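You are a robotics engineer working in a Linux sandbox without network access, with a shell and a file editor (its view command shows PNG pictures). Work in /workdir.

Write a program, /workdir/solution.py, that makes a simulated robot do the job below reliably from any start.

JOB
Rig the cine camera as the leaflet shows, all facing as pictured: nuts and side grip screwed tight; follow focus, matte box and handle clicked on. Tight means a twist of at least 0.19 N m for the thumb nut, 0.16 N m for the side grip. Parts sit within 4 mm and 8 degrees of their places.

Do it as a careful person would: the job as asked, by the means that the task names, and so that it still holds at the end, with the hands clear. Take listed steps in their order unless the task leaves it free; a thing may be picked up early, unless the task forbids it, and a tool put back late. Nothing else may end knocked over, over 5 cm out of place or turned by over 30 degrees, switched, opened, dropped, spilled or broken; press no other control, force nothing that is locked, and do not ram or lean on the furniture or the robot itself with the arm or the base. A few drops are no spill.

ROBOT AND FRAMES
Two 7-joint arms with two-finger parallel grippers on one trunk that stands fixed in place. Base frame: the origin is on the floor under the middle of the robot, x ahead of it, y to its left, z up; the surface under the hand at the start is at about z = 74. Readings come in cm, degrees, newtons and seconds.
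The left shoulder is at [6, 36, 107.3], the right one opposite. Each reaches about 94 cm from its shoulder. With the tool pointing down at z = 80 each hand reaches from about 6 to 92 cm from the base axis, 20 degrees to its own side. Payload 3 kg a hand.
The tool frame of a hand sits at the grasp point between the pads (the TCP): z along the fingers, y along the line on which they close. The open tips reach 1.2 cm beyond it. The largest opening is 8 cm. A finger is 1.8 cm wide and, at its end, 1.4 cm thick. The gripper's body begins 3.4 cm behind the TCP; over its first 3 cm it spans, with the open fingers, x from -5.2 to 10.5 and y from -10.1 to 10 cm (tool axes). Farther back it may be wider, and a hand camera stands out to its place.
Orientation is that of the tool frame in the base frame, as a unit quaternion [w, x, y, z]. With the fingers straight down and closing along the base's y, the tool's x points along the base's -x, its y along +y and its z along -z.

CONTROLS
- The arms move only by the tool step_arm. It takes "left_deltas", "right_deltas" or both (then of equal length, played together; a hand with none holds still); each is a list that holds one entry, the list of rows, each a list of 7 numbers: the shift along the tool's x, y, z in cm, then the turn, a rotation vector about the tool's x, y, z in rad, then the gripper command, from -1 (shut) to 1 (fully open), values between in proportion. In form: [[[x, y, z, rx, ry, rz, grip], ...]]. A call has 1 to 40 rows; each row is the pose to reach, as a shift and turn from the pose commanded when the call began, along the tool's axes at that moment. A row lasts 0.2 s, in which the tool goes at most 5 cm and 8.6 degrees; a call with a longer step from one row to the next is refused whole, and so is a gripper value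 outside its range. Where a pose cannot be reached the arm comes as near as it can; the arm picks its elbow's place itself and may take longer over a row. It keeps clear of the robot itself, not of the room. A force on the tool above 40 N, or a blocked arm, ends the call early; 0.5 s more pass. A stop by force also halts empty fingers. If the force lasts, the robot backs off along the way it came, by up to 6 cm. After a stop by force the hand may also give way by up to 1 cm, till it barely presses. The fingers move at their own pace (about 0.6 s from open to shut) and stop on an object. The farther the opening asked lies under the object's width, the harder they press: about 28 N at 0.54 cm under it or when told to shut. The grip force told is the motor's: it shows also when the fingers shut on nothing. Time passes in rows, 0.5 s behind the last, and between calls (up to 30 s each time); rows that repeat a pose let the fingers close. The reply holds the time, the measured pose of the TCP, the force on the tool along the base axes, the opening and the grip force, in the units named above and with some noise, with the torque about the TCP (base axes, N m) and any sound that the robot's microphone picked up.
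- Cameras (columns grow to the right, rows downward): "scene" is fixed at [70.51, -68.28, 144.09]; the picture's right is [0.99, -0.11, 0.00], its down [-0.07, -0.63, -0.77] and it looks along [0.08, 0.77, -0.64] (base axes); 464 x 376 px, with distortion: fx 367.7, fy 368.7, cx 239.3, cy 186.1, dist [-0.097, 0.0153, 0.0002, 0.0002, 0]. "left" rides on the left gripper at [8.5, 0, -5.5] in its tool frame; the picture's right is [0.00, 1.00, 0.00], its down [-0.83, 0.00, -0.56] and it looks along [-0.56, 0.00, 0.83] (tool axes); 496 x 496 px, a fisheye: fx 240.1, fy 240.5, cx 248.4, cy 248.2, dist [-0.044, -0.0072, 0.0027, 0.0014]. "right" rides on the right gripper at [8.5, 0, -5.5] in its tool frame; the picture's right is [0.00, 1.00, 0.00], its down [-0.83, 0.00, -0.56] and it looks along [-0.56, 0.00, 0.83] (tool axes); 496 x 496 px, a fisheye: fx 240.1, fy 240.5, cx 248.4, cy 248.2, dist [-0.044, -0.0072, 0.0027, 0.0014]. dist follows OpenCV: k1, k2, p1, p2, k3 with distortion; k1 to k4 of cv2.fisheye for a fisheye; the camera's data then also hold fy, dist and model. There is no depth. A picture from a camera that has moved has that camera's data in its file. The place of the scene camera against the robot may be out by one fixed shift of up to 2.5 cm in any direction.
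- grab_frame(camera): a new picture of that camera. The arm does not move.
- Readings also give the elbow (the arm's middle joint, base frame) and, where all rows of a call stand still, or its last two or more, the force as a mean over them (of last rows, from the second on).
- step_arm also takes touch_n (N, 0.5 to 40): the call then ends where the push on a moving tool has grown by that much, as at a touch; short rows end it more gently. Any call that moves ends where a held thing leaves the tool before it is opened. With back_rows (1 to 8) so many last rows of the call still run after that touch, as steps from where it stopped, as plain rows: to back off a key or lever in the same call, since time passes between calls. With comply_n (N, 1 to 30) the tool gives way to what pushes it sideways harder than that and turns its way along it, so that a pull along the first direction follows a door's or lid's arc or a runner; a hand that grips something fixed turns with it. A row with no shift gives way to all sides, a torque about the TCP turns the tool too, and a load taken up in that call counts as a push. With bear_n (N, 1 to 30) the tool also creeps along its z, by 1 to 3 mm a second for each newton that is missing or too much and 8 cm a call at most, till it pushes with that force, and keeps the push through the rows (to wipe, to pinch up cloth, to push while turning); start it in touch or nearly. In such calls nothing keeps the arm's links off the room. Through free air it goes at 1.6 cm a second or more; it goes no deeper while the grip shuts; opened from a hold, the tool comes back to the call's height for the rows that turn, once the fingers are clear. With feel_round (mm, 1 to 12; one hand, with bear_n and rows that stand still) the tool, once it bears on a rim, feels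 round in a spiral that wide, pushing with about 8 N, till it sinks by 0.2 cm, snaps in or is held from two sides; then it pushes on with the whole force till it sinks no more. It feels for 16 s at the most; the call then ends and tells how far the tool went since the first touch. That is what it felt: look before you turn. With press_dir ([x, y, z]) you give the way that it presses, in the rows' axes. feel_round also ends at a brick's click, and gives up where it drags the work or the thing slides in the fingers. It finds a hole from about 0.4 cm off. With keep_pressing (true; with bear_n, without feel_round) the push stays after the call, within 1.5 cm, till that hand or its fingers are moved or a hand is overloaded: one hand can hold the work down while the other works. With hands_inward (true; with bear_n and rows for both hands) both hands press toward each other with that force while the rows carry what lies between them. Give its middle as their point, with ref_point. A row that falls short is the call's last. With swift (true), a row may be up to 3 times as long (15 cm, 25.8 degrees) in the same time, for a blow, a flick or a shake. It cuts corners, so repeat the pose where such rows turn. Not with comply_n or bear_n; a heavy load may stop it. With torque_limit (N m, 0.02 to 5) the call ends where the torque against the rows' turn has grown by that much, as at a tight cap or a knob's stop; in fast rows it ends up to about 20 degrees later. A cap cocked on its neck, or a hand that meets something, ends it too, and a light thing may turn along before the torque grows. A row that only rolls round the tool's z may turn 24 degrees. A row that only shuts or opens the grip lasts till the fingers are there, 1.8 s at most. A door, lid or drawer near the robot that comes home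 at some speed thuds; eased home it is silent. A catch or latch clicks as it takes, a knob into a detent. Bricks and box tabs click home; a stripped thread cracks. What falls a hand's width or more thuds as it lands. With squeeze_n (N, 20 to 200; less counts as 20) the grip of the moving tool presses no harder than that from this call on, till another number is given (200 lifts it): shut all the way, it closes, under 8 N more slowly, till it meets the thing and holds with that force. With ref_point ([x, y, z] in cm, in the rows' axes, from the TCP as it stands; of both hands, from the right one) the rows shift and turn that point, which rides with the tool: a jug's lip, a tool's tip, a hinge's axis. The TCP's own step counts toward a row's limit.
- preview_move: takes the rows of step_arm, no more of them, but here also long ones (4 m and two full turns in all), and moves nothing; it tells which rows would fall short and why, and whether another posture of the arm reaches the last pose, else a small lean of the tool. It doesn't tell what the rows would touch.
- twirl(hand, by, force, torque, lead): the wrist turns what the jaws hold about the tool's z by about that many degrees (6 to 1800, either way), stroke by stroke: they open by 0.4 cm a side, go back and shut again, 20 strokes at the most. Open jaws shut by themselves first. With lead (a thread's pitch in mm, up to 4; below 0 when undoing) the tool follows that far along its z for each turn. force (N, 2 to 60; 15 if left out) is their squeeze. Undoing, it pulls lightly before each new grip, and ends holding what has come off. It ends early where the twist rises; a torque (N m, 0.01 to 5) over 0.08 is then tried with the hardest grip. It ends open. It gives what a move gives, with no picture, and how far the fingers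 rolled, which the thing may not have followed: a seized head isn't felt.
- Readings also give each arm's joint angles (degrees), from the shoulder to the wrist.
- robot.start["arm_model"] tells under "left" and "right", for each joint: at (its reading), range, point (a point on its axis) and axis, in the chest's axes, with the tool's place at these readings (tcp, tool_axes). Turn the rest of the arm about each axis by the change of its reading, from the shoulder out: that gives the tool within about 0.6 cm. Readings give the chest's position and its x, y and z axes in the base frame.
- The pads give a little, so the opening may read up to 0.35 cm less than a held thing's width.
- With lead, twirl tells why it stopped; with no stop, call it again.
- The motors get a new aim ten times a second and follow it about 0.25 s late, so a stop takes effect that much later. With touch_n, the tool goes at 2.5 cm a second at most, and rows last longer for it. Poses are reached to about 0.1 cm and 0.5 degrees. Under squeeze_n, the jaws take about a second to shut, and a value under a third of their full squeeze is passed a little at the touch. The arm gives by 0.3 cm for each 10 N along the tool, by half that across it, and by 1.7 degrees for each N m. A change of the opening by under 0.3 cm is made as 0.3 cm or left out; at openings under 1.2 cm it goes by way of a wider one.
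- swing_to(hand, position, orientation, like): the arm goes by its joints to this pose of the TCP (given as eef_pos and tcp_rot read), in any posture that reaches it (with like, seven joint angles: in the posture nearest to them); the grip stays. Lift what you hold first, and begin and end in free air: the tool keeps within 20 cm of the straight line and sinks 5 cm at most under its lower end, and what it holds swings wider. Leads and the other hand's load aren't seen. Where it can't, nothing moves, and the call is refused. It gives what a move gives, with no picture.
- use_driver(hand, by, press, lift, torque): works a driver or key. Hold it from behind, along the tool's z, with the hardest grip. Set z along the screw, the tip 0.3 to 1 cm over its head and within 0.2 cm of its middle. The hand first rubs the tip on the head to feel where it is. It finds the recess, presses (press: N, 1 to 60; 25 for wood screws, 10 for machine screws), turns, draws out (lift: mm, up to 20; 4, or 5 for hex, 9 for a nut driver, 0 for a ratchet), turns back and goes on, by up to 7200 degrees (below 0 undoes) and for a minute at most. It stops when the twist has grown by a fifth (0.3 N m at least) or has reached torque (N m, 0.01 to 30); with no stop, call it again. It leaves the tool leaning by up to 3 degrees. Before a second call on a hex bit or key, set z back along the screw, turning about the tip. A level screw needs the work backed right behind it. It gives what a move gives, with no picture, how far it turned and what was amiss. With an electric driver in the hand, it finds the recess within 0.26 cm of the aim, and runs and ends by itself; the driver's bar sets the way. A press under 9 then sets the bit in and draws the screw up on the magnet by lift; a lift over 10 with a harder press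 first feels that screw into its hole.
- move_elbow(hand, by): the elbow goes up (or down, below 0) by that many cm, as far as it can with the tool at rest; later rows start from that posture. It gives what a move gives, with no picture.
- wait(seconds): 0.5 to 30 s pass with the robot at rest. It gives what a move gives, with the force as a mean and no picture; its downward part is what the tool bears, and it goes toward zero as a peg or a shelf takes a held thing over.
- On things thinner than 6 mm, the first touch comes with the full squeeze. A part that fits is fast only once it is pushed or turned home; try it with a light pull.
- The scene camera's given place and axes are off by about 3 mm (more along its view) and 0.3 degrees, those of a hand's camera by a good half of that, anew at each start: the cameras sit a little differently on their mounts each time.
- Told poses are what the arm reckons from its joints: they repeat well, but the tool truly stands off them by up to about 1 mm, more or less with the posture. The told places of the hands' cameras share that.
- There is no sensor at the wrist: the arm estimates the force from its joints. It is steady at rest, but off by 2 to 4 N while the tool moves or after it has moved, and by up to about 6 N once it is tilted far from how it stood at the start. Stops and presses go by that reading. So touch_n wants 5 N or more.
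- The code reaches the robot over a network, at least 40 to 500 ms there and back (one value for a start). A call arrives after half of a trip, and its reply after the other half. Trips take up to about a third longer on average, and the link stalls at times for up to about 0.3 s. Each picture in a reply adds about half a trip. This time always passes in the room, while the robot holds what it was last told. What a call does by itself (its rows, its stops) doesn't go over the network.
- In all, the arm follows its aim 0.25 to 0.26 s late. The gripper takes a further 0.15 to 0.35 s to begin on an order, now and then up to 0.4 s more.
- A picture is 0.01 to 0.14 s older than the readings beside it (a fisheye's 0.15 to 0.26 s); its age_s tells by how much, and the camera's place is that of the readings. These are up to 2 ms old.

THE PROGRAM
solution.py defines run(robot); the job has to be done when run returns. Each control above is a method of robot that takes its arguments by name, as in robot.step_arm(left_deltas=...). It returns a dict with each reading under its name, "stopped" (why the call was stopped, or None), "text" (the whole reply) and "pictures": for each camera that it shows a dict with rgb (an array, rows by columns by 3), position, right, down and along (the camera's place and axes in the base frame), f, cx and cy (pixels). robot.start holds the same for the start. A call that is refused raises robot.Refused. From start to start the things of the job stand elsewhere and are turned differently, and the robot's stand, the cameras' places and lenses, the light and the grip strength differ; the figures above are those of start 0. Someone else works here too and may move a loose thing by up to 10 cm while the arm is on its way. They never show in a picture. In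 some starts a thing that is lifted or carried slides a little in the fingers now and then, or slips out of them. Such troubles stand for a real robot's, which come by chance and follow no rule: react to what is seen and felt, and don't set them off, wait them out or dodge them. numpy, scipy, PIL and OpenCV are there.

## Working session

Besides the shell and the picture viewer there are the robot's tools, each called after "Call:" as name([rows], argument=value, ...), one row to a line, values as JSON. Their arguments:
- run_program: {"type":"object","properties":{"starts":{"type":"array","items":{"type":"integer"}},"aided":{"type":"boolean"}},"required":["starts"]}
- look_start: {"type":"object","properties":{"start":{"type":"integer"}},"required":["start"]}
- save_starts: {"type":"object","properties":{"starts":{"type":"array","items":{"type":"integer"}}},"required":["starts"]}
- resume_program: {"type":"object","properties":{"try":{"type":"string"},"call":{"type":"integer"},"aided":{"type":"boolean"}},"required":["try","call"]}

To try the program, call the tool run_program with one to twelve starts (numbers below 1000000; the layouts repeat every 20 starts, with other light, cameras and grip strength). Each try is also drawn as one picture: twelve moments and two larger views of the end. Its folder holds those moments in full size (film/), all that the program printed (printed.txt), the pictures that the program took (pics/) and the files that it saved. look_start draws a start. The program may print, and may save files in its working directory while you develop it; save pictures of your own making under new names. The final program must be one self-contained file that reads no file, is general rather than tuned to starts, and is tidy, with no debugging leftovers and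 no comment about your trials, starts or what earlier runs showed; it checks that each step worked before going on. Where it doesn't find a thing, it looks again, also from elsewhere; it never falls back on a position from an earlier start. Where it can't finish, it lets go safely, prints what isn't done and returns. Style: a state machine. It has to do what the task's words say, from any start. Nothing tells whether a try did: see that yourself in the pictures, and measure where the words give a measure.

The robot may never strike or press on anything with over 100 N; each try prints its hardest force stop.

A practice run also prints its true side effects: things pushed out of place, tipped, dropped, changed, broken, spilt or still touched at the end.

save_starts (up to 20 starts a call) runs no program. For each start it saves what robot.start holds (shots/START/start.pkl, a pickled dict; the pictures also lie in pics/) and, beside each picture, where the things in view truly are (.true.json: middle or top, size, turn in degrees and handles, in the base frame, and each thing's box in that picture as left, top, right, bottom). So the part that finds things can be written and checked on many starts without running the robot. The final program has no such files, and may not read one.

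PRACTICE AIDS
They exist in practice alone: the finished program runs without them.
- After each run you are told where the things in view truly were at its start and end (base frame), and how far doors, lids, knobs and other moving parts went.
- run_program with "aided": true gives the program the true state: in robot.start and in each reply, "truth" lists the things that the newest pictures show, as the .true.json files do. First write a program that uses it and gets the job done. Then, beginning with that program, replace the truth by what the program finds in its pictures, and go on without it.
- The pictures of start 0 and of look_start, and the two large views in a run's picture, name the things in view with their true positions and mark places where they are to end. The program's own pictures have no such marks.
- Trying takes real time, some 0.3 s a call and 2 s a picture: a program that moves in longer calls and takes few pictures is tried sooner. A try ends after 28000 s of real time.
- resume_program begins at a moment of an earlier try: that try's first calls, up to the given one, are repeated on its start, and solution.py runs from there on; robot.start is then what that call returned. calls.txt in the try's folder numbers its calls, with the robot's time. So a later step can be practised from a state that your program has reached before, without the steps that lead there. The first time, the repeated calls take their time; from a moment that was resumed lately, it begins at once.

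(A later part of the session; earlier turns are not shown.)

View /workdir/v/a.png

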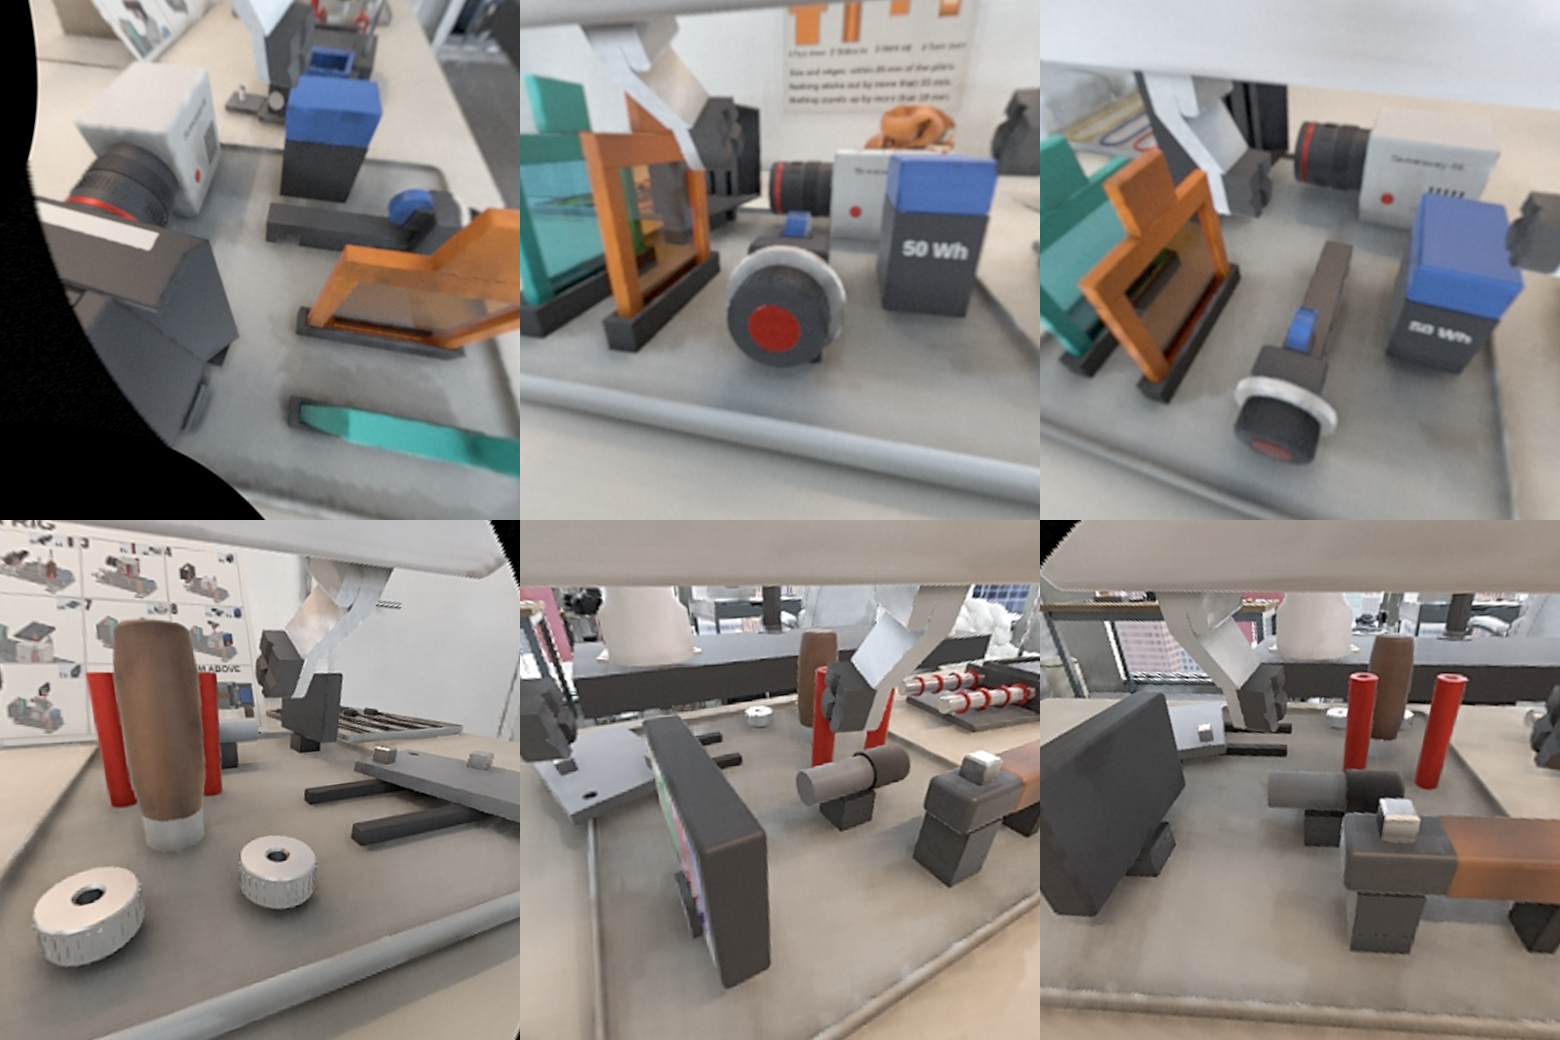

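```bash
cd /workdir && ls -la . src dev runs && wc -l src/*.py dev/*.py
```

```text
.:
total 92
drwxr-xr-x 10 agent agent  4096 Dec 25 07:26 .
drwxr-xr-x 22 root  root   4096 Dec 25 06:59 ..
drwxr-xr-x  2 agent agent  4096 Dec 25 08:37 __pycache__
drwxr-xr-x  2 agent agent  4096 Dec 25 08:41 dev
-rwxr-xr-x  1 agent agent    83 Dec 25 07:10 mk.sh
drwxr-xr-x  2 agent agent  4096 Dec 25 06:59 pics
drwxr-xr-x 30 agent agent  4096 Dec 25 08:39 runs
drwxr-xr-x 22 agent agent  4096 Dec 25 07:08 shots
-rw-r--r--  1 agent agent 42572 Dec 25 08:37 solution.py
drwxr-xr-x  2 agent agent  4096 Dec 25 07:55 src
drwxr-xr-x  3 agent agent  4096 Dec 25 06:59 start0
drwxr-xr-x  2 agent agent  4096 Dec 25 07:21 v

dev:
total 99228
drwxr-xr-x  2 agent agent      4096 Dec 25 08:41 .
drwxr-xr-x 10 agent agent      4096 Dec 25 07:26 ..
-rw-r--r--  1 agent agent      1355 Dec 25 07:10 arm.py
-rw-r--r--  1 agent agent      1937 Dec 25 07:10 base.py
-rw-r--r--  1 agent agent       454 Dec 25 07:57 c.py
-rw-r--r--  1 agent agent 101446951 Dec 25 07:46 col1.pkl
-rw-r--r--  1 agent agent      1533 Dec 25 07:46 col1.py
-rw-r--r--  1 agent agent       794 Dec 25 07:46 col2.py
-rw-r--r--  1 agent agent       582 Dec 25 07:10 e1.py
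-rw-r--r--  1 agent agent      2008 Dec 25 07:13 e2.py
-rw-r--r--  1 agent agent      1823 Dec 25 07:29 e3.py
-rw-r--r--  1 agent agent      1425 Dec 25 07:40 e4.py
-rw-r--r--  1 agent agent      1006 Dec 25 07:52 e5.py
-rw-r--r--  1 agent agent      1018 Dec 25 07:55 e6.py
-rw-r--r--  1 agent agent      1017 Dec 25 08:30 e7.py
-rw-r--r--  1 agent agent       727 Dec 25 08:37 e8.py
-rw-r--r--  1 agent agent     25166 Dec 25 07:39 fit1.pkl
-rw-r--r--  1 agent agent      1861 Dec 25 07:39 fit1.py
-rw-r--r--  1 agent agent      1127 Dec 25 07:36 fit2.py
-rw-r--r--  1 agent agent       889 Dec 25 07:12 io_.py
-rw-r--r--  1 agent agent      1462 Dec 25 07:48 lib.py
-rw-r--r--  1 agent agent      4820 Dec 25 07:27 mfit.py
-rw-r--r--  1 agent agent       528 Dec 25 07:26 show1.py
-rw-r--r--  1 agent agent       490 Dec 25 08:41 t1.py
-rw-r--r--  1 agent agent       230 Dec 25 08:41 t2.py
-rw-r--r--  1 agent agent       997 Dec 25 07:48 tfit.py
-rw-r--r--  1 agent agent       762 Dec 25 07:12 tile.py
-rw-r--r--  1 agent agent      1532 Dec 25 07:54 tmount.py
-rw-r--r--  1 agent agent       884 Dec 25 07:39 truth.py
-rw-r--r--  1 agent agent      1720 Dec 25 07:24 views.py
-rw-r--r--  1 agent agent      7310 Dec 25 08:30 x.py

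runs:
total 120
drwxr-xr-x 30 agent agent 4096 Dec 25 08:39 .
drwxr-xr-x 10 agent agent 4096 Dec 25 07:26 ..
drwxr-xr-x  3 agent agent 4096 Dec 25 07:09 002_start1
drwxr-xr-x  4 agent agent 4096 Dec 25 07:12 003_start14
drwxr-xr-x  4 agent agent 4096 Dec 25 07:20 004_start14
drwxr-xr-x  4 agent agent 4096 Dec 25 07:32 005_start14
drwxr-xr-x  4 agent agent 4096 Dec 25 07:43 006_start14
drwxr-xr-x  4 agent agent 4096 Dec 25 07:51 007_start14
drwxr-xr-x  4 agent agent 4096 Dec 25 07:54 008_start14
drwxr-xr-x  3 agent agent 4096 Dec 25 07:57 009_start14
drwxr-xr-x  4 agent agent 4096 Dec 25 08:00 010_start14
drwxr-xr-x  4 agent agent 4096 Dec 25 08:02 011_start14
drwxr-xr-x  4 agent agent 4096 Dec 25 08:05 012_start14
drwxr-xr-x  4 agent agent 4096 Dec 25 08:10 013_start14
drwxr-xr-x  4 agent agent 4096 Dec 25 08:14 014_start14
drwxr-xr-x  4 agent agent 4096 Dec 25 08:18 015_start14
drwxr-xr-x  4 agent agent 4096 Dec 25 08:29 016_start14
drwxr-xr-x  4 agent agent 4096 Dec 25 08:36 017_start14
drwxr-xr-x  4 agent agent 4096 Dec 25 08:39 018_start20
drwxr-xr-x  4 agent agent 4096 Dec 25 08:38 018_start22
drwxr-xr-x  4 agent agent 4096 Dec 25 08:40 018_start23
drwxr-xr-x  4 agent agent 4096 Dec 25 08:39 018_start24
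drwxr-xr-x  4 agent agent 4096 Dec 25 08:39 018_start28
drwxr-xr-x  4 agent agent 4096 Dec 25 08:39 018_start29
drwxr-xr-x  4 agent agent 4096 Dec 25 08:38 018_start30
drwxr-xr-x  4 agent agent 4096 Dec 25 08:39 018_start32
drwxr-xr-x  4 agent agent 4096 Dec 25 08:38 018_start33
drwxr-xr-x  4 agent agent 4096 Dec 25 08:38 018_start35
drwxr-xr-x  4 agent agent 4096 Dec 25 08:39 018_start38
drwxr-xr-x  4 agent agent 4096 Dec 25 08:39 018_start39

src:
total 52
drwxr-xr-x  2 agent agent 4096 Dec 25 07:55 .
drwxr-xr-x 10 agent agent 4096 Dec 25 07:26 ..
-rw-r--r--  1 agent agent 1808 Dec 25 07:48 00_head.py
-rw-r--r--  1 agent agent 7236 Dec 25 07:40 10_shape.py
-rw-r--r--  1 agent agent 6534 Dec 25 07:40 20_models.py
-rw-r--r--  1 agent agent 5842 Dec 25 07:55 30_view.py
-rw-r--r--  1 agent agent 5528 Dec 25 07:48 35_fit.py
-rw-r--r--  1 agent agent 6703 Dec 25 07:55 50_arm.py
   73 src/00_head.py
  154 src/10_shape.py
  139 src/20_models.py
  112 src/30_view.py
   98 src/35_fit.py
  162 src/50_arm.py
   32 dev/arm.py
   40 dev/base.py
    6 dev/c.py
   22 dev/col1.py
   12 dev/col2.py
   12 dev/e1.py
   47 dev/e2.py
   35 dev/e3.py
   22 dev/e4.py
   19 dev/e5.py
   18 dev/e6.py
   13 dev/e7.py
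   12 dev/e8.py
   22 dev/fit1.py
   19 dev/fit2.py
   18 dev/io_.py
   24 dev/lib.py
   79 dev/mfit.py
   11 dev/show1.py
    9 dev/t1.py
    6 dev/t2.py
   15 dev/tfit.py
   12 dev/tile.py
   29 dev/tmount.py
    9 dev/truth.py
   30 dev/views.py
   85 dev/x.py
 1396 total
```

```bash
cd /workdir && cat src/00_head.py src/10_shape.py src/20_models.py
```

```text
"""Rig the cine camera as the leaflet shows.

Every part is a small 3-D model.  The models are fitted to the edges in the hand
cameras' pictures, on the table and in the fingers, and a state machine takes
the parts through the leaflet's steps.  Lengths are cm; a pose is a 4x4 matrix.
"""
import copy
import itertools

import cv2
import numpy as np
from scipy.spatial.transform import Rotation


# ---------------------------------------------------------------- geometry

def unit(v):
    v = np.asarray(v, float)
    return v / (np.linalg.norm(v, axis=-1, keepdims=True) + 1e-12)


def turn(axis, degrees):
    return Rotation.from_euler(axis, degrees, degrees=True).as_matrix()


def pose(at=(0, 0, 0), rot=None):
    m = np.eye(4)
    m[:3, 3] = at
    if rot is not None:
        m[:3, :3] = rot
    return m


def inverse(m):
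    return pose(-m[:3, :3].T @ m[:3, 3], m[:3, :3].T)


def apply(m, points):
    return np.asarray(points, float) @ m[:3, :3].T + m[:3, 3]


def shifted(m, by):
    return pose(m[:3, 3] + by, m[:3, :3])


def nudged(m, twist):
    """The pose shifted by twist[:3] and turned about its origin by twist[3:]."""
    return pose(m[:3, 3] + twist[:3], Rotation.from_rotvec(twist[3:]).as_matrix() @ m[:3, :3])


def twist_between(a, b):
    """The twist that nudges pose a into pose b."""
    return np.r_[b[:3, 3] - a[:3, 3], Rotation.from_matrix(b[:3, :3] @ a[:3, :3].T).as_rotvec()]


def gap_between(a, b):
    """Distance (cm) and angle (degrees) between two poses."""
    twist = twist_between(a, b)
    return np.linalg.norm(twist[:3]), np.degrees(np.linalg.norm(twist[3:]))


def heading(m):
    return np.degrees(np.arctan2(m[1, 0], m[0, 0]))


def wrap(degrees):
    return (degrees + 180) % 360 - 180


UP = np.array([0.0, 0.0, 1.0])
DOWN = np.diag([-1.0, 1.0, -1.0])


# ---------------------------------------------------------------- shapes

class Solid:
    """A convex body, lofted through rings of corners."""

    def __init__(self, rings, paint):
        rings = np.asarray(rings, float)
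        levels, sides = rings.shape[:2]
        self.paint = paint
        self.corners = rings.reshape(-1, 3)
        self.centre = (self.corners.min(0) + self.corners.max(0)) / 2
        self.radius = np.linalg.norm(self.corners - self.centre, axis=1).max()
        ahead = np.roll(rings, -1, axis=1)
        walls = np.cross(ahead[1:] - rings[:-1], rings[1:] - ahead[:-1]).reshape(-1, 3)
        caps = np.cross(rings, ahead).sum(1)[[0, -1]]
        normals = unit(np.vstack([walls, caps]))
        anchors = np.vstack([rings[:-1].reshape(-1, 3), rings[0, 0], rings[-1, 0]])
        outward = np.sign(((anchors - self.corners.mean(0)) * normals).sum(1))
        self.normals = normals * outward[:, None]
        self.offsets = (self.normals * anchors).sum(1)
        edges = []
        for level, side in itertools.product(range(levels), range(sides)):
            here = level * sides + side
            below = here - sides if level else len(walls)
            above = here if level < levels - 1 else len(walls) + 1
            edges.append((here, level * sides + (side + 1) % sides, below, above))
            if level < levels - 1:
                edges.append((here, here + sides, here, level * sides + (side - 1) % sides))
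        self.edges = np.array(edges)

    def hit(self, origin, rays):
        """Distance along each ray to the body (inf for a miss), and the face met."""
        slope = rays @ self.normals.T
        slope[np.abs(slope) < 1e-9] = 1e-9
        reach = (self.offsets - self.normals @ origin) / slope
        entry = np.where(slope < 0, reach, -np.inf)
        face = entry.argmax(1)
        near = entry[np.arange(len(rays)), face]
        far = np.where(slope > 0, reach, np.inf).min(1)
        return np.where((near < far) & (near > 0), near, np.inf), face


class Shape:
    """A union of solids, with points spread along its edges."""

    def __init__(self, solids, spacing=0.25):
        self.solids = solids
        self.corners = np.vstack([s.corners for s in solids])
        self.low, self.high = self.corners.min(0), self.corners.max(0)
        self.centre = (self.low + self.high) / 2
        self.radius = np.linalg.norm(self.corners - self.centre, axis=1).max()
        ends, faces, owner, first = [], [], [], 0
        for k, solid in enumerate(solids):
            ends.append(solid.edges[:, :2] + first)
            faces.append(solid.normals[solid.edges[:, 2:]])
            owner += [k] * len(solid.edges)
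            first += len(solid.corners)
        ends = np.vstack(ends)
        span = self.corners[ends[:, 1]] - self.corners[ends[:, 0]]
        counts = np.maximum(1, np.round(np.linalg.norm(span, axis=1) / spacing)).astype(int)
        edge = np.repeat(np.arange(len(ends)), counts)
        self.ends = ends[edge]
        self.share = np.concatenate([(np.arange(n) + 0.5) / n for n in counts])[:, None]
        self.points = self.corners[self.ends[:, 0]] + self.share * span[edge]
        self.tangents = unit(span[edge])
        self.faces = np.vstack(faces)[edge]
        self.sharp = (self.faces[:, 0] * self.faces[:, 1]).sum(1) < 0.8
        self.owner = np.array(owner)[edge]
        wire = np.vstack([self.corners, self.points])
        self.wire = wire[np.unique(np.round(wire / 0.4), axis=0, return_index=True)[1]]
        self.normals = np.vstack([s.normals for s in solids])
        self.offsets = np.concatenate([s.offsets for s in solids])
        self.firsts = np.cumsum([0] + [len(s.offsets) for s in solids[:-1]])

    def distance(self, points, most):
        """How near the points come to the shape (below 0: inside), up to `most`."""
        points = points[((points > self.low - most) & (points < self.high + most)).all(1)]
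        if not len(points):
            return most
        return min(most, np.maximum.reduceat(points @ self.normals.T - self.offsets, self.firsts, axis=1).min())


def box(x0, x1, y0, y1, z0, z1, paint):
    return Solid([[(x0, y0, z), (x1, y0, z), (x1, y1, z), (x0, y1, z)] for z in (z0, z1)], paint)


def lathe(axis, u, v, profile, paint, sides=20):
    """A body of revolution; u and v place its axis, profile lists (height, radius)."""
    angle = (np.arange(sides) + 0.5) * 2 * np.pi / sides
    grow = 2 / (1 + np.cos(np.pi / sides))
    order = {"x": [2, 0, 1], "y": [0, 2, 1], "z": [0, 1, 2]}[axis]
    rings = [np.c_[u + grow * r * np.cos(angle), v + grow * r * np.sin(angle), np.full(sides, h)]
             for h, r in profile]
    return Solid(np.array(rings)[..., order], paint)


def rod(axis, u, v, h0, h1, radius, paint, sides=20):
    return lathe(axis, u, v, [(h0, radius), (h1, radius)], paint, sides)


def prism(axis, outline, h0, h1, paint):
    order = {"x": [2, 0, 1], "y": [0, 2, 1], "z": [0, 1, 2]}[axis]
    return Solid(np.array([[(*p, h) for p in outline] for h in (h0, h1)])[..., order], paint)


def cast(bodies, origin, rays):
    """Trace rays through (shape, pose) pairs: depth, body, solid, normal and paint met."""
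    depth = np.full(len(rays), np.inf)
    body, part, paint = (np.full(len(rays), -1) for _ in range(3))
    normal = np.zeros_like(rays)

    def passing(centre, radius, start, directions):
        to = centre - start
        return directions @ to > np.sqrt(to @ to - radius ** 2) if to @ to > radius ** 2 \
            else np.ones(len(directions), bool)

    for b, (shape, place) in enumerate(bodies):
        near = np.flatnonzero(passing(apply(place, shape.centre), shape.radius, origin, rays))
        if not len(near):
            continue
        start, local = apply(inverse(place), origin), rays[near] @ place[:3, :3]
        for k, solid in enumerate(shape.solids):
            some = np.flatnonzero(passing(solid.centre, solid.radius, start, local))
            if not len(some):
                continue
            reach, face = solid.hit(start, local[some])
            closer = reach < depth[near[some]]
            at = near[some[closer]]
            depth[at], body[at], part[at], paint[at] = reach[closer], b, k, solid.paint
            normal[at] = solid.normals[face[closer]] @ place[:3, :3].T
    return depth, body, part, normal, paint


def clearance(movers, others, most=2.0):
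    """The least gap between two lists of (shape, pose), up to `most`."""
    if not others:
        return most
    centres = np.array([apply(place, shape.centre) for shape, place in others])
    radii = np.array([shape.radius for shape, _ in others])
    for shape, place in movers:
        gaps = np.linalg.norm(centres - apply(place, shape.centre), axis=1) - radii - shape.radius
        for k in np.flatnonzero(gaps < max(most, 0)):
            other, where = others[k]
            relative = inverse(where) @ place
            reach = max(most, 0.01)
            most = min(most, other.distance(apply(relative, shape.wire), reach),
                       shape.distance(apply(inverse(relative), other.wire), reach))
    return most


def lowest(bodies):
    return min(apply(place, shape.corners)[:, 2].min() for shape, place in bodies)


# ---------------------------------------------------------------- the parts
# All parts share the rig's axes: the lens looks along -x, the side grip is at -y.

BLACK, SLATE, GREY, WHITE, STEEL, RED, BLUE, ORANGE, TEAL, WOOD, HOLE, GLASS, SCREEN, FINGER, GROUND = range(15)
BOTH = (-1, 1)
SKIN = 1 / 100


def rod_base():
    solids = [box(-10.5, 13.38, -4.97, 4.97, 0.25, 0.98, SLATE),
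              box(9.37, 12.5, -9.08, -4.97, 0.25, 0.98, SLATE),
              rod("z", 10.96, -7.5, 0.98, 2.2, 0.3, STEEL, 12),
              box(-2.1, 7.01, -5.38, 5.38, 0.98, 3.97, BLACK),
              box(8.25, 12.98, -3.96, 3.96, 0.98, 3.97, BLACK)]
    for s in BOTH:
        solids += [rod("x", s * 3.0, 2.58, -13.02, -2.1, 0.73, STEEL, 16),
                   rod("x", s * 3.0, 2.58, 7.01, 8.25, 0.73, STEEL, 16),
                   rod("z", 4.83, s * 4.2, 3.97, 13.05, 0.29, STEEL, 12),
                   box(-1.63, 6.53, s * 2.85, s * 3.2, 3.97, 4.4, BLACK),
                   box(8.63, 12.6, s * 2.8, s * 3.14, 3.97, 5.37, BLUE)]
        solids += [rod("x", s * 3.0, 2.58, x - 0.15, x + 0.15, 1.0, RED, 16) for x in (-10.99, -8.55, -5.97, -3.52)]
    solids += [box(-1.95, -1.63, -3.2, 3.2, 3.97, 4.4, BLACK), box(6.53, 6.85, -3.2, 3.2, 3.97, 4.4, BLACK),
               box(8.27, 8.63, -3.14, 3.14, 3.97, 5.37, BLUE), box(12.6, 12.96, -3.14, 3.14, 3.97, 5.37, BLUE)]
    return solids


def follow_focus():
    return [box(-0.88, 0.88, -4.62, 4.58, 1.55, 2.35, BLACK),
            box(-0.88, 0.88, 3.8, 4.58, 0, 1.55, BLACK),
            box(-0.88, 0.88, -2.2, 2.2, 0, 1.55, BLACK),
            box(-0.88, 0.88, -4.62, -3.8, 0, 1.55, BLACK),
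            box(-1.35, 1.35, -5.97, -4.62, 0, 4.52, BLACK),
            rod("y", 0, 2.61, -6.41, -5.97, 2.09, WHITE),
            rod("y", 0, 2.61, -7.7, -6.41, 1.57, BLACK),
            rod("y", 0, 2.61, -7.75, -7.7, 0.8, RED),
            rod("x", -3.55, 4.2, -0.41, 0.41, 1.05, BLUE),
            box(-0.46, 0.46, -4.62, -3.6, 2.35, 4.37, BLACK)]


def cine_camera():
    return [box(-4.0, 4.0, -2.73, 2.73, 0, 6.98, WHITE),
            rod("x", 0, 3.73, -8.35, -4.0, 2.39, BLACK), rod("x", 0, 3.73, -8.73, -8.35, 2.4, RED),
            rod("x", 0, 3.73, -9.35, -8.73, 2.39, BLACK), rod("y", -2.0, 2.45, -2.81, -2.73, 0.44, RED, 12)]


def matte_box():
    solids = [box(-0.91, 2.65, -4.39, 4.39, 2.3, 2.63, BLACK),
              prism("z", [(-0.91, -4.39), (-2.5, -5.47), (-2.5, 5.47), (-0.91, 4.39)], 2.3, 2.63, BLACK),
              box(-2.5, -0.91, -5.18, 5.18, 10.36, 10.6, BLACK),
              box(-2.33, -1.89, -4.45, 4.45, 10.6, 10.64, WHITE),
              box(0.01, 1.75, -2.2, 2.2, 0, 2.3, BLACK)]
    for s in BOTH:
        solids += [box(-0.91, 2.65, s * 3.84, s * 4.39, 2.63, 10.6, BLACK),
                   prism("z", [(-0.91, s * 4.39), (-2.5, s * 5.47), (-2.52, s * 5.3), (-0.91, s * 4.03)],
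                         2.63, 10.36, BLACK),
                   box(0.01, 1.75, s * 3.83, s * 4.59, 0, 2.3, BLACK)]
        solids += [box(x0, x1, s * 3.26, s * 3.84, 2.63, 10.6, BLACK)
                   for x0, x1 in ((-0.91, -0.32), (0.29, 1.47), (2.09, 2.65))]
    return solids


def filter_frame(paint):
    return [box(-0.3, 0.3, -3.79, 3.79, 0, 0.95, paint), box(-0.3, 0.3, -3.79, 3.79, 7.02, 7.97, paint),
            box(-0.3, 0.3, -3.79, -2.97, 0.95, 7.02, paint), box(-0.3, 0.3, 2.97, 3.79, 0.95, 7.02, paint),
            box(-0.3, 0.3, -1.27, 1.27, 7.97, 10.39, paint), box(-1 / 10, 1 / 10, -2.97, 2.97, 0.95, 7.02, GLASS)]


def battery():
    return [box(-1.88, 1.88, -2.68, 2.68, 0, 5.05, BLACK), box(-1.88, 1.88, -2.68, 2.68, 5.05, 7.15, BLUE)]


def top_plate():
    solids = [box(-3.49, 3.49, -5.29, 5.29, 0, 0.77, SLATE),
              box(1.6, 2.6, -0.5, 0.5, 0.77, 1.7, STEEL), box(-2.7, -1.71, 3.5, 4.5, 0.77, 1.7, STEEL)]
    return solids + [rod("z", 2.1, s * 4.2, 0.77, 0.77 + SKIN, 0.36, HOLE, 12) for s in BOTH]


def cage_post():
    return [rod("z", 0, 0, 0, 7.19, 0.78, RED), rod("z", 0, 0, 7.19, 7.19 + SKIN, 0.38, HOLE, 12)]


def thumb_nut():
    return [rod("z", 0, 0, 0, 0.41, 0.7, STEEL), rod("z", 0, 0, 0.41, 1.45, 1.25, WHITE),
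            rod("z", 0, 0, 1.45, 1.45 + SKIN, 0.33, HOLE, 12)]


def side_grip():
    return [rod("z", 0, 0, 0, 1.47, 1.28, STEEL),
            lathe("z", 0, 0, [(1.47, 1.29), (2.9, 1.52), (7.0, 1.53), (8.55, 1.33), (8.8, 1.07)], WOOD)]


def microphone():
    return [box(-1.09, 1.09, -1.09, 1.09, 0, 1.99, BLACK), rod("x", 0, 2.8, -0.88, 2.9, 0.95, GREY),
            lathe("x", 0, 2.8, [(-3.65, 0.85), (-3.33, 1.14), (-0.88, 1.14)], BLACK)]


def top_handle():
    return [box(-1.09, 1.09, -1.09, 1.09, 0, 3.28, BLACK), box(-1.66, 1.52, -1.03, 1.03, 3.28, 4.98, BLACK),
            box(-6.87, -1.66, -1.08, 1.08, 3.28, 4.98, WOOD), box(-7.39, -6.87, -1.03, 1.03, 3.28, 4.98, BLACK),
            box(-0.5, 0.5, -0.5, 0.5, 4.98, 5.92, STEEL)]


def field_monitor():
    return [box(-1.1, 1.1, -1.1, 1.1, 0, 1.66, BLACK), box(-0.78, 0.78, -4.36, 4.36, 1.66, 7.15, BLACK),
            box(0.78, 0.78 + SKIN, -3.88, 3.88, 3.19, 6.66, SCREEN)]


def finger(side):
    """One finger, with its gripping face at y = 0."""
    def bent(outline, half, paint):
        return prism("x", [(side * y, z) for y, z in outline], -half, half, paint)

    return [bent([(0.03, 1.19), (0.89, 1.19), (0.89, -0.49), (0.03, -0.49)], 0.93, BLACK),
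            bent([(0.89, 1.19), (1.39, 1.19), (1.39, -0.49), (0.89, -0.49)], 0.95, FINGER),
            bent([(0.89, -0.49), (1.39, -0.49), (2.64, -2.55), (1.86, -2.55)], 1.02, FINGER),
            bent([(1.0, -2.55), (2.64, -2.55), (2.64, -3.4), (1.0, -3.4)], 1.02, FINGER)]


def palm():
    """The gripper's body, wrist and camera in the tool frame."""
    def ring(half_x, half_y, z):
        return [(-half_x, -half_y, z), (half_x, -half_y, z), (half_x, half_y, z), (-half_x, half_y, z)]

    return [Solid([ring(1.8, 9.9, -3.4), ring(2.1, 10.2, -4.5), ring(3.0, 10.2, -11.2)], FINGER),
            box(-5.3, -3.0, -1.8, 1.8, -8.4, -4.4, FINGER),
            prism("y", [(8.9, -5.0), (10.7, -6.5), (9.4, -8.6), (3.0, -10.4), (3.0, -9.0)], -1.4, 1.4, FINGER),
            rod("z", 0, 0, -30, -11.2, 4.7, FINGER, 8),
            prism("z", [(4, 0), (8.5, 4.5), (4.5, 9.3), (0, 4)], -16, -11.3, FINGER)]


PALM = Shape(palm(), 0.4)
FINGERS = [Shape(finger(side), 0.15) for side in BOTH]


def gripper(tool, opening):
    """The hand as (shape, pose) pairs."""
    return [(PALM, tool)] + [(shape, tool @ pose((0, side * opening / 2, 0))) for side, shape in zip(BOTH, FINGERS)]
```

```bash
cd /workdir && cat src/30_view.py src/35_fit.py
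```

```text
# ---------------------------------------------------------------- pictures

# Each paint against the bare table, in log units: lightness of top and side faces,
# the spread of lightness, red minus green, blue minus green.
TONES = np.array([[-0.95, -1.25, 0.30, -0.03, 0.07], [-0.58, -0.76, 0.22, -0.04, 0.07],
                  [-0.22, -0.35, 0.18, -0.05, 0.09], [0.15, -0.20, 0.22, -0.05, 0.06],
                  [-0.02, -0.30, 0.35, -0.03, 0.06], [-0.72, -1.15, 0.35, 1.00, -0.07],
                  [-0.45, -0.75, 0.30, -0.36, 0.55], [-0.45, -0.85, 0.30, 0.55, -0.57],
                  [-0.37, -0.85, 0.30, -0.85, 0.02], [-0.60, -0.84, 0.20, 0.24, -0.15],
                  [-0.90, -0.90, 0.80, 0.00, 0.05], [-0.85, -0.85, 0.50, 0.00, 0.00],
                  [-0.70, -0.70, 0.60, 0.00, 0.00], [0.10, 0.10, 0.25, -0.06, 0.10]])


def mismatch(tones, paint, upward=0.5):
    """How unlike a paint the given tones are, in standard deviations squared."""
    top, side, spread, red, blue = np.moveaxis(TONES[np.minimum(paint, FINGER)], -1, 0)
    hue = np.stack([red, blue], -1)
    vivid = np.linalg.norm(hue, axis=-1)
    off = tones[..., 1:] - hue
    paler = (off * unit(hue)).sum(-1)
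    error = ((tones[..., 0] - side - upward * (top - side)) / spread) ** 2 \
        + (paler / (0.03 + 0.25 * vivid)) ** 2 + ((off ** 2).sum(-1) - paler ** 2) / (0.05 + 0.08 * vivid) ** 2
    return np.where(np.isin(paint, (HOLE, GLASS, SCREEN, GROUND)), 1.0, error)


class View:
    """One picture with its camera.  `place` has the columns right, down, along."""

    def __init__(self, picture):
        self.place = pose(picture["position"], Rotation.from_matrix(
            np.array([picture["right"], picture["down"], picture["along"]], float).T).as_matrix())
        self.focal = np.array([picture["f"], picture.get("fy", picture["f"])])
        self.middle = np.array([picture["cx"], picture["cy"]]) - 0.5
        self.dist = np.asarray(picture["dist"], float)
        self.rgb = np.asarray(picture["rgb"], np.float32)
        self.white = np.full(3, 170, np.float32)
        self.bodies = []

    def moved(self, by):
        """The same picture, with its camera and all that it hides carried by a pose."""
        view = copy.copy(self)
        view.place = by @ self.place
        view.bodies = [(shape, by @ place) for shape, place in self.bodies]
        return view

    def bend(self, angle):
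        a2, k = angle * angle, self.dist
        return 1 + a2 * (k[0] + a2 * (k[1] + a2 * (k[2] + a2 * k[3])))

    def project(self, points):
        c = (points - self.place[:3, 3]) @ self.place[:3, :3]
        off = np.hypot(c[..., 0], c[..., 1]) + 1e-9
        angle = np.arctan2(off, c[..., 2])
        return c[..., :2] * (angle * self.bend(np.minimum(angle, 1.3)) / off)[..., None] * self.focal + self.middle

    def rays(self, pixels):
        flat = (pixels - self.middle) / self.focal
        off = np.hypot(flat[..., 0], flat[..., 1]) + 1e-9
        angle = off
        for _ in range(6):
            angle = off / self.bend(np.minimum(angle, 1.3))
        c = np.concatenate([flat * (np.sin(angle) / off)[..., None], np.cos(angle)[..., None]], -1)
        return c @ self.place[:3, :3].T

    def shows(self, pixels, margin=0):
        return np.linalg.norm(pixels - self.middle, axis=-1) < 238 - margin

    def sample(self, image, pixels):
        grid = pixels.reshape(-1, pixels.shape[-2], 2).astype(np.float32)
        out = cv2.remap(image, grid[..., 0], grid[..., 1], cv2.INTER_LINEAR, borderMode=cv2.BORDER_REPLICATE)
        return out.reshape(pixels.shape[:-1] + image.shape[2:])

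    def tones(self, rgb):
        logs = np.log(rgb / self.white + 0.08)
        return np.stack([logs.mean(-1), logs[..., 0] - logs[..., 1], logs[..., 2] - logs[..., 1]], -1)


class Outline:
    """The edge points of a body that a view shows, and the paint on either side of each."""

    def __init__(self, view, shape, place, others, most=400):
        eye = view.place[:3, 3]
        sight = shape.points - apply(inverse(place), eye)
        facing = np.einsum("nkj,nj->nk", shape.faces, sight) < 0
        rim = facing[:, 0] != facing[:, 1]
        across = np.linalg.norm(np.cross(unit(sight), shape.tangents), axis=1)
        index = np.flatnonzero((rim | (shape.sharp & facing[:, 0])) & (across > 0.2))
        index = index[view.shows(view.project(apply(place, shape.points[index])), 4)]
        if len(index) > 3 * most:
            index = index[np.linspace(0, len(index) - 1, 3 * most).astype(int)]
        points = apply(place, shape.points[index])
        pixels = view.project(points)
        along = unit(view.project(points + 0.01 * shape.tangents[index] @ place[:3, :3].T) - pixels)
        normals = along[:, ::-1] * [1, -1]
        rays = view.rays(np.concatenate([pixels, pixels - 1.3 * normals, pixels + 1.3 * normals]))
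        depth, body, part, normal, paint = (
            a.reshape(3, len(index), *a.shape[1:]) for a in cast([(shape, place)] + others, eye, rays))
        own = (body == 0) & (part == shape.owner[index])
        distance = np.linalg.norm(points - eye, axis=1)
        depth = np.minimum(depth, 1e3)
        bent = (normal[1] * normal[2]).sum(1) < 0.8
        stepped = (np.abs(depth[1] - depth[2]) > 0.6) & ((body[1] != body[2]) | (part[1] != part[2]))
        keep = (depth[0] > distance - 0.06) & (own[1] | own[2]) & ((paint[1] != paint[2]) | bent | stepped) \
            & ~((body[1:] > 0) & (depth[1:] < distance - 0.3)).any(0)
        keep = np.flatnonzero(keep)
        if len(keep) > most:
            keep = keep[np.linspace(0, len(keep) - 1, most).astype(int)]
        self.index, self.points = index[keep], shape.points[index[keep]]
        self.pixels, self.normals = pixels[keep], normals[keep]
        self.paints = np.where(paint[1:, keep] < 0, GROUND, paint[1:, keep]).T


# ---------------------------------------------------------------- fitting a model to pictures

class Edges:
    """How much each outline point looks like its edge, at offsets along its normal in the picture."""
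    STEP = 0.5

    def __init__(self, shape, place, views, others, reach):
        self.offsets = np.arange(-reach, reach + 0.01, self.STEP)
        wider = np.arange(-reach - 2.5, reach + 2.51, self.STEP)
        rows = [np.zeros((0, len(self.offsets)))] * 2 + [np.zeros((0, 6)), np.zeros(0, bool)]
        for view in views:
            outline = Outline(view, shape, place, others + view.bodies)
            if len(outline.index) < 5:
                continue
            along = outline.normals[:, None, ::-1] * [-1, 1]
            pixels = outline.pixels[:, None] + wider[:, None] * outline.normals[:, None]
            profile = sum(view.sample(view.rgb, pixels + k * along) for k in (-1.5, -0.5, 0.5, 1.5)) / 4
            root = np.sqrt(profile / view.white + 0.03)
            rise = root[:, 7:-3] + root[:, 6:-4] - root[:, 4:-6] - root[:, 3:-7]
            tones = view.tones(profile)
            unlike = mismatch(tones[:, :-8, :], outline.paints[:, :1])[:, 1:-1] \
                + mismatch(tones[:, 8:], outline.paints[:, 1:])[:, 1:-1]
            points = apply(place, outline.points)
            slope = np.stack([((view.project(points + 1e-3 * axis) - outline.pixels) * outline.normals).sum(1)
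                              for axis in np.eye(3)], 1) * 1e3
            found = [np.linalg.norm(rise, axis=2), 1 / (1 + (unlike / 14) ** 2),
                     np.c_[slope, np.cross(points - place[:3, 3], slope)], outline.paints[:, 0] != outline.paints[:, 1]]
            rows = [np.concatenate(pair) for pair in zip(rows, found)]
        self.strength, self.likeness, self.jacobian, self.contrast = rows
        s = self.strength
        crest = np.zeros_like(s, bool)
        crest[:, 1:-1] = (s[:, 1:-1] >= s[:, :-2]) & (s[:, 1:-1] > s[:, 2:])
        self.peaks = crest * np.clip((s - 0.03) / 0.13, 0, 1) * (0.2 + 0.8 * self.likeness)
        before, after = np.roll(s, 1, 1), np.roll(s, -1, 1)
        self.exact = self.offsets + self.STEP * np.clip(
            0.5 * (before - after) / np.minimum(before - 2 * s + after, -1e-9), -1, 1)

    def __len__(self):
        return len(self.strength)

    def comb(self, spread, tries=1200):
        """The twist that brings most points onto edges, by a shrinking random search."""
        random = np.random.default_rng(0)
        some = np.linspace(0, len(self) - 1, min(len(self), 400)).astype(int)
        peaks, best = self.peaks[some], np.zeros((1, 6))
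        for share in (1.0, 0.45, 0.2, 0.08):
            blur = (0.6 + share * self.offsets[-1] / 8) / self.STEP
            gain = peaks.copy()
            for k in range(1, int(2.5 * blur) + 1):
                fade = np.exp(-0.5 * (k / blur) ** 2)
                gain[:, k:] = np.maximum(gain[:, k:], fade * peaks[:, :-k])
                gain[:, :-k] = np.maximum(gain[:, :-k], fade * peaks[:, k:])
            gain[:, [0, -1]] = 0
            twists = best[np.arange(tries) % len(best)] + share * random.normal(size=(tries, 6)) * spread
            twists[:len(best)] = best
            at = np.round((self.jacobian[some] @ twists.T - self.offsets[0]) / self.STEP).astype(int)
            score = np.take_along_axis(gain, np.clip(at, 0, len(self.offsets) - 1), 1).mean(0)
            best = twists[np.argsort(0.002 * ((twists / spread) ** 2).sum(1) - score)[:16]]
        return best[0]

    def nearest(self, twist, blur):
        """For each point the offset of the edge that it would follow, and how far that is trusted."""
        miss = self.exact - (self.jacobian @ twist)[:, None]
        weight = self.peaks / (1 + (miss / blur) ** 2) ** 2
        rows, pick = np.arange(len(self)), weight.argmax(1)
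        return self.exact[rows, pick], weight[rows, pick]


class Fit:
    """A shape's pose, fitted to the edges in some views.

    `spread` holds the standard deviations of the first guess along and about the axes of the
    views' frame (cm, degrees).  `score` is the share of the outline that lies on fitting edges.
    """

    def __init__(self, shape, guess, views, spread, others=()):
        spread = np.r_[spread[:3], np.radians(spread[3:])]
        self.place, self.score, self.count, self.error = guess, 0.0, 0, spread
        nearest = min(np.linalg.norm(view.place[:3, 3] - apply(guess, shape.centre)) for view in views)
        doubt = 240 / nearest * (spread[:3].max() + 0.5 * shape.radius * spread[3:].max())
        for share in (1.0, 0.4, 0, 0) if doubt > 3 else (1.0, 0):
            edges = Edges(shape, self.place, views, list(others), min(36, round(3 + 2 * share * doubt)))
            if len(edges) < 15:
                return
            twist = edges.comb(share * spread) if share else np.zeros(6)
            sofar = twist_between(guess, self.place)
            for blur in (1.5, 1.2, 1.0, 0.8):
                offset, weight = edges.nearest(twist, blur)
                trust = edges.jacobian.T * weight * 0.5
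                information = trust @ edges.jacobian + np.diag(spread ** -2)
                twist = np.linalg.solve(information, trust @ offset - sofar / spread ** 2)
            self.place = nudged(self.place, twist)
        weight = edges.nearest(twist, 1.5)[1]
        self.count = len(edges)
        self.score = np.average(weight, weights=0.3 + edges.contrast)
        self.error = np.sqrt(np.diag(np.linalg.inv(information)))
```

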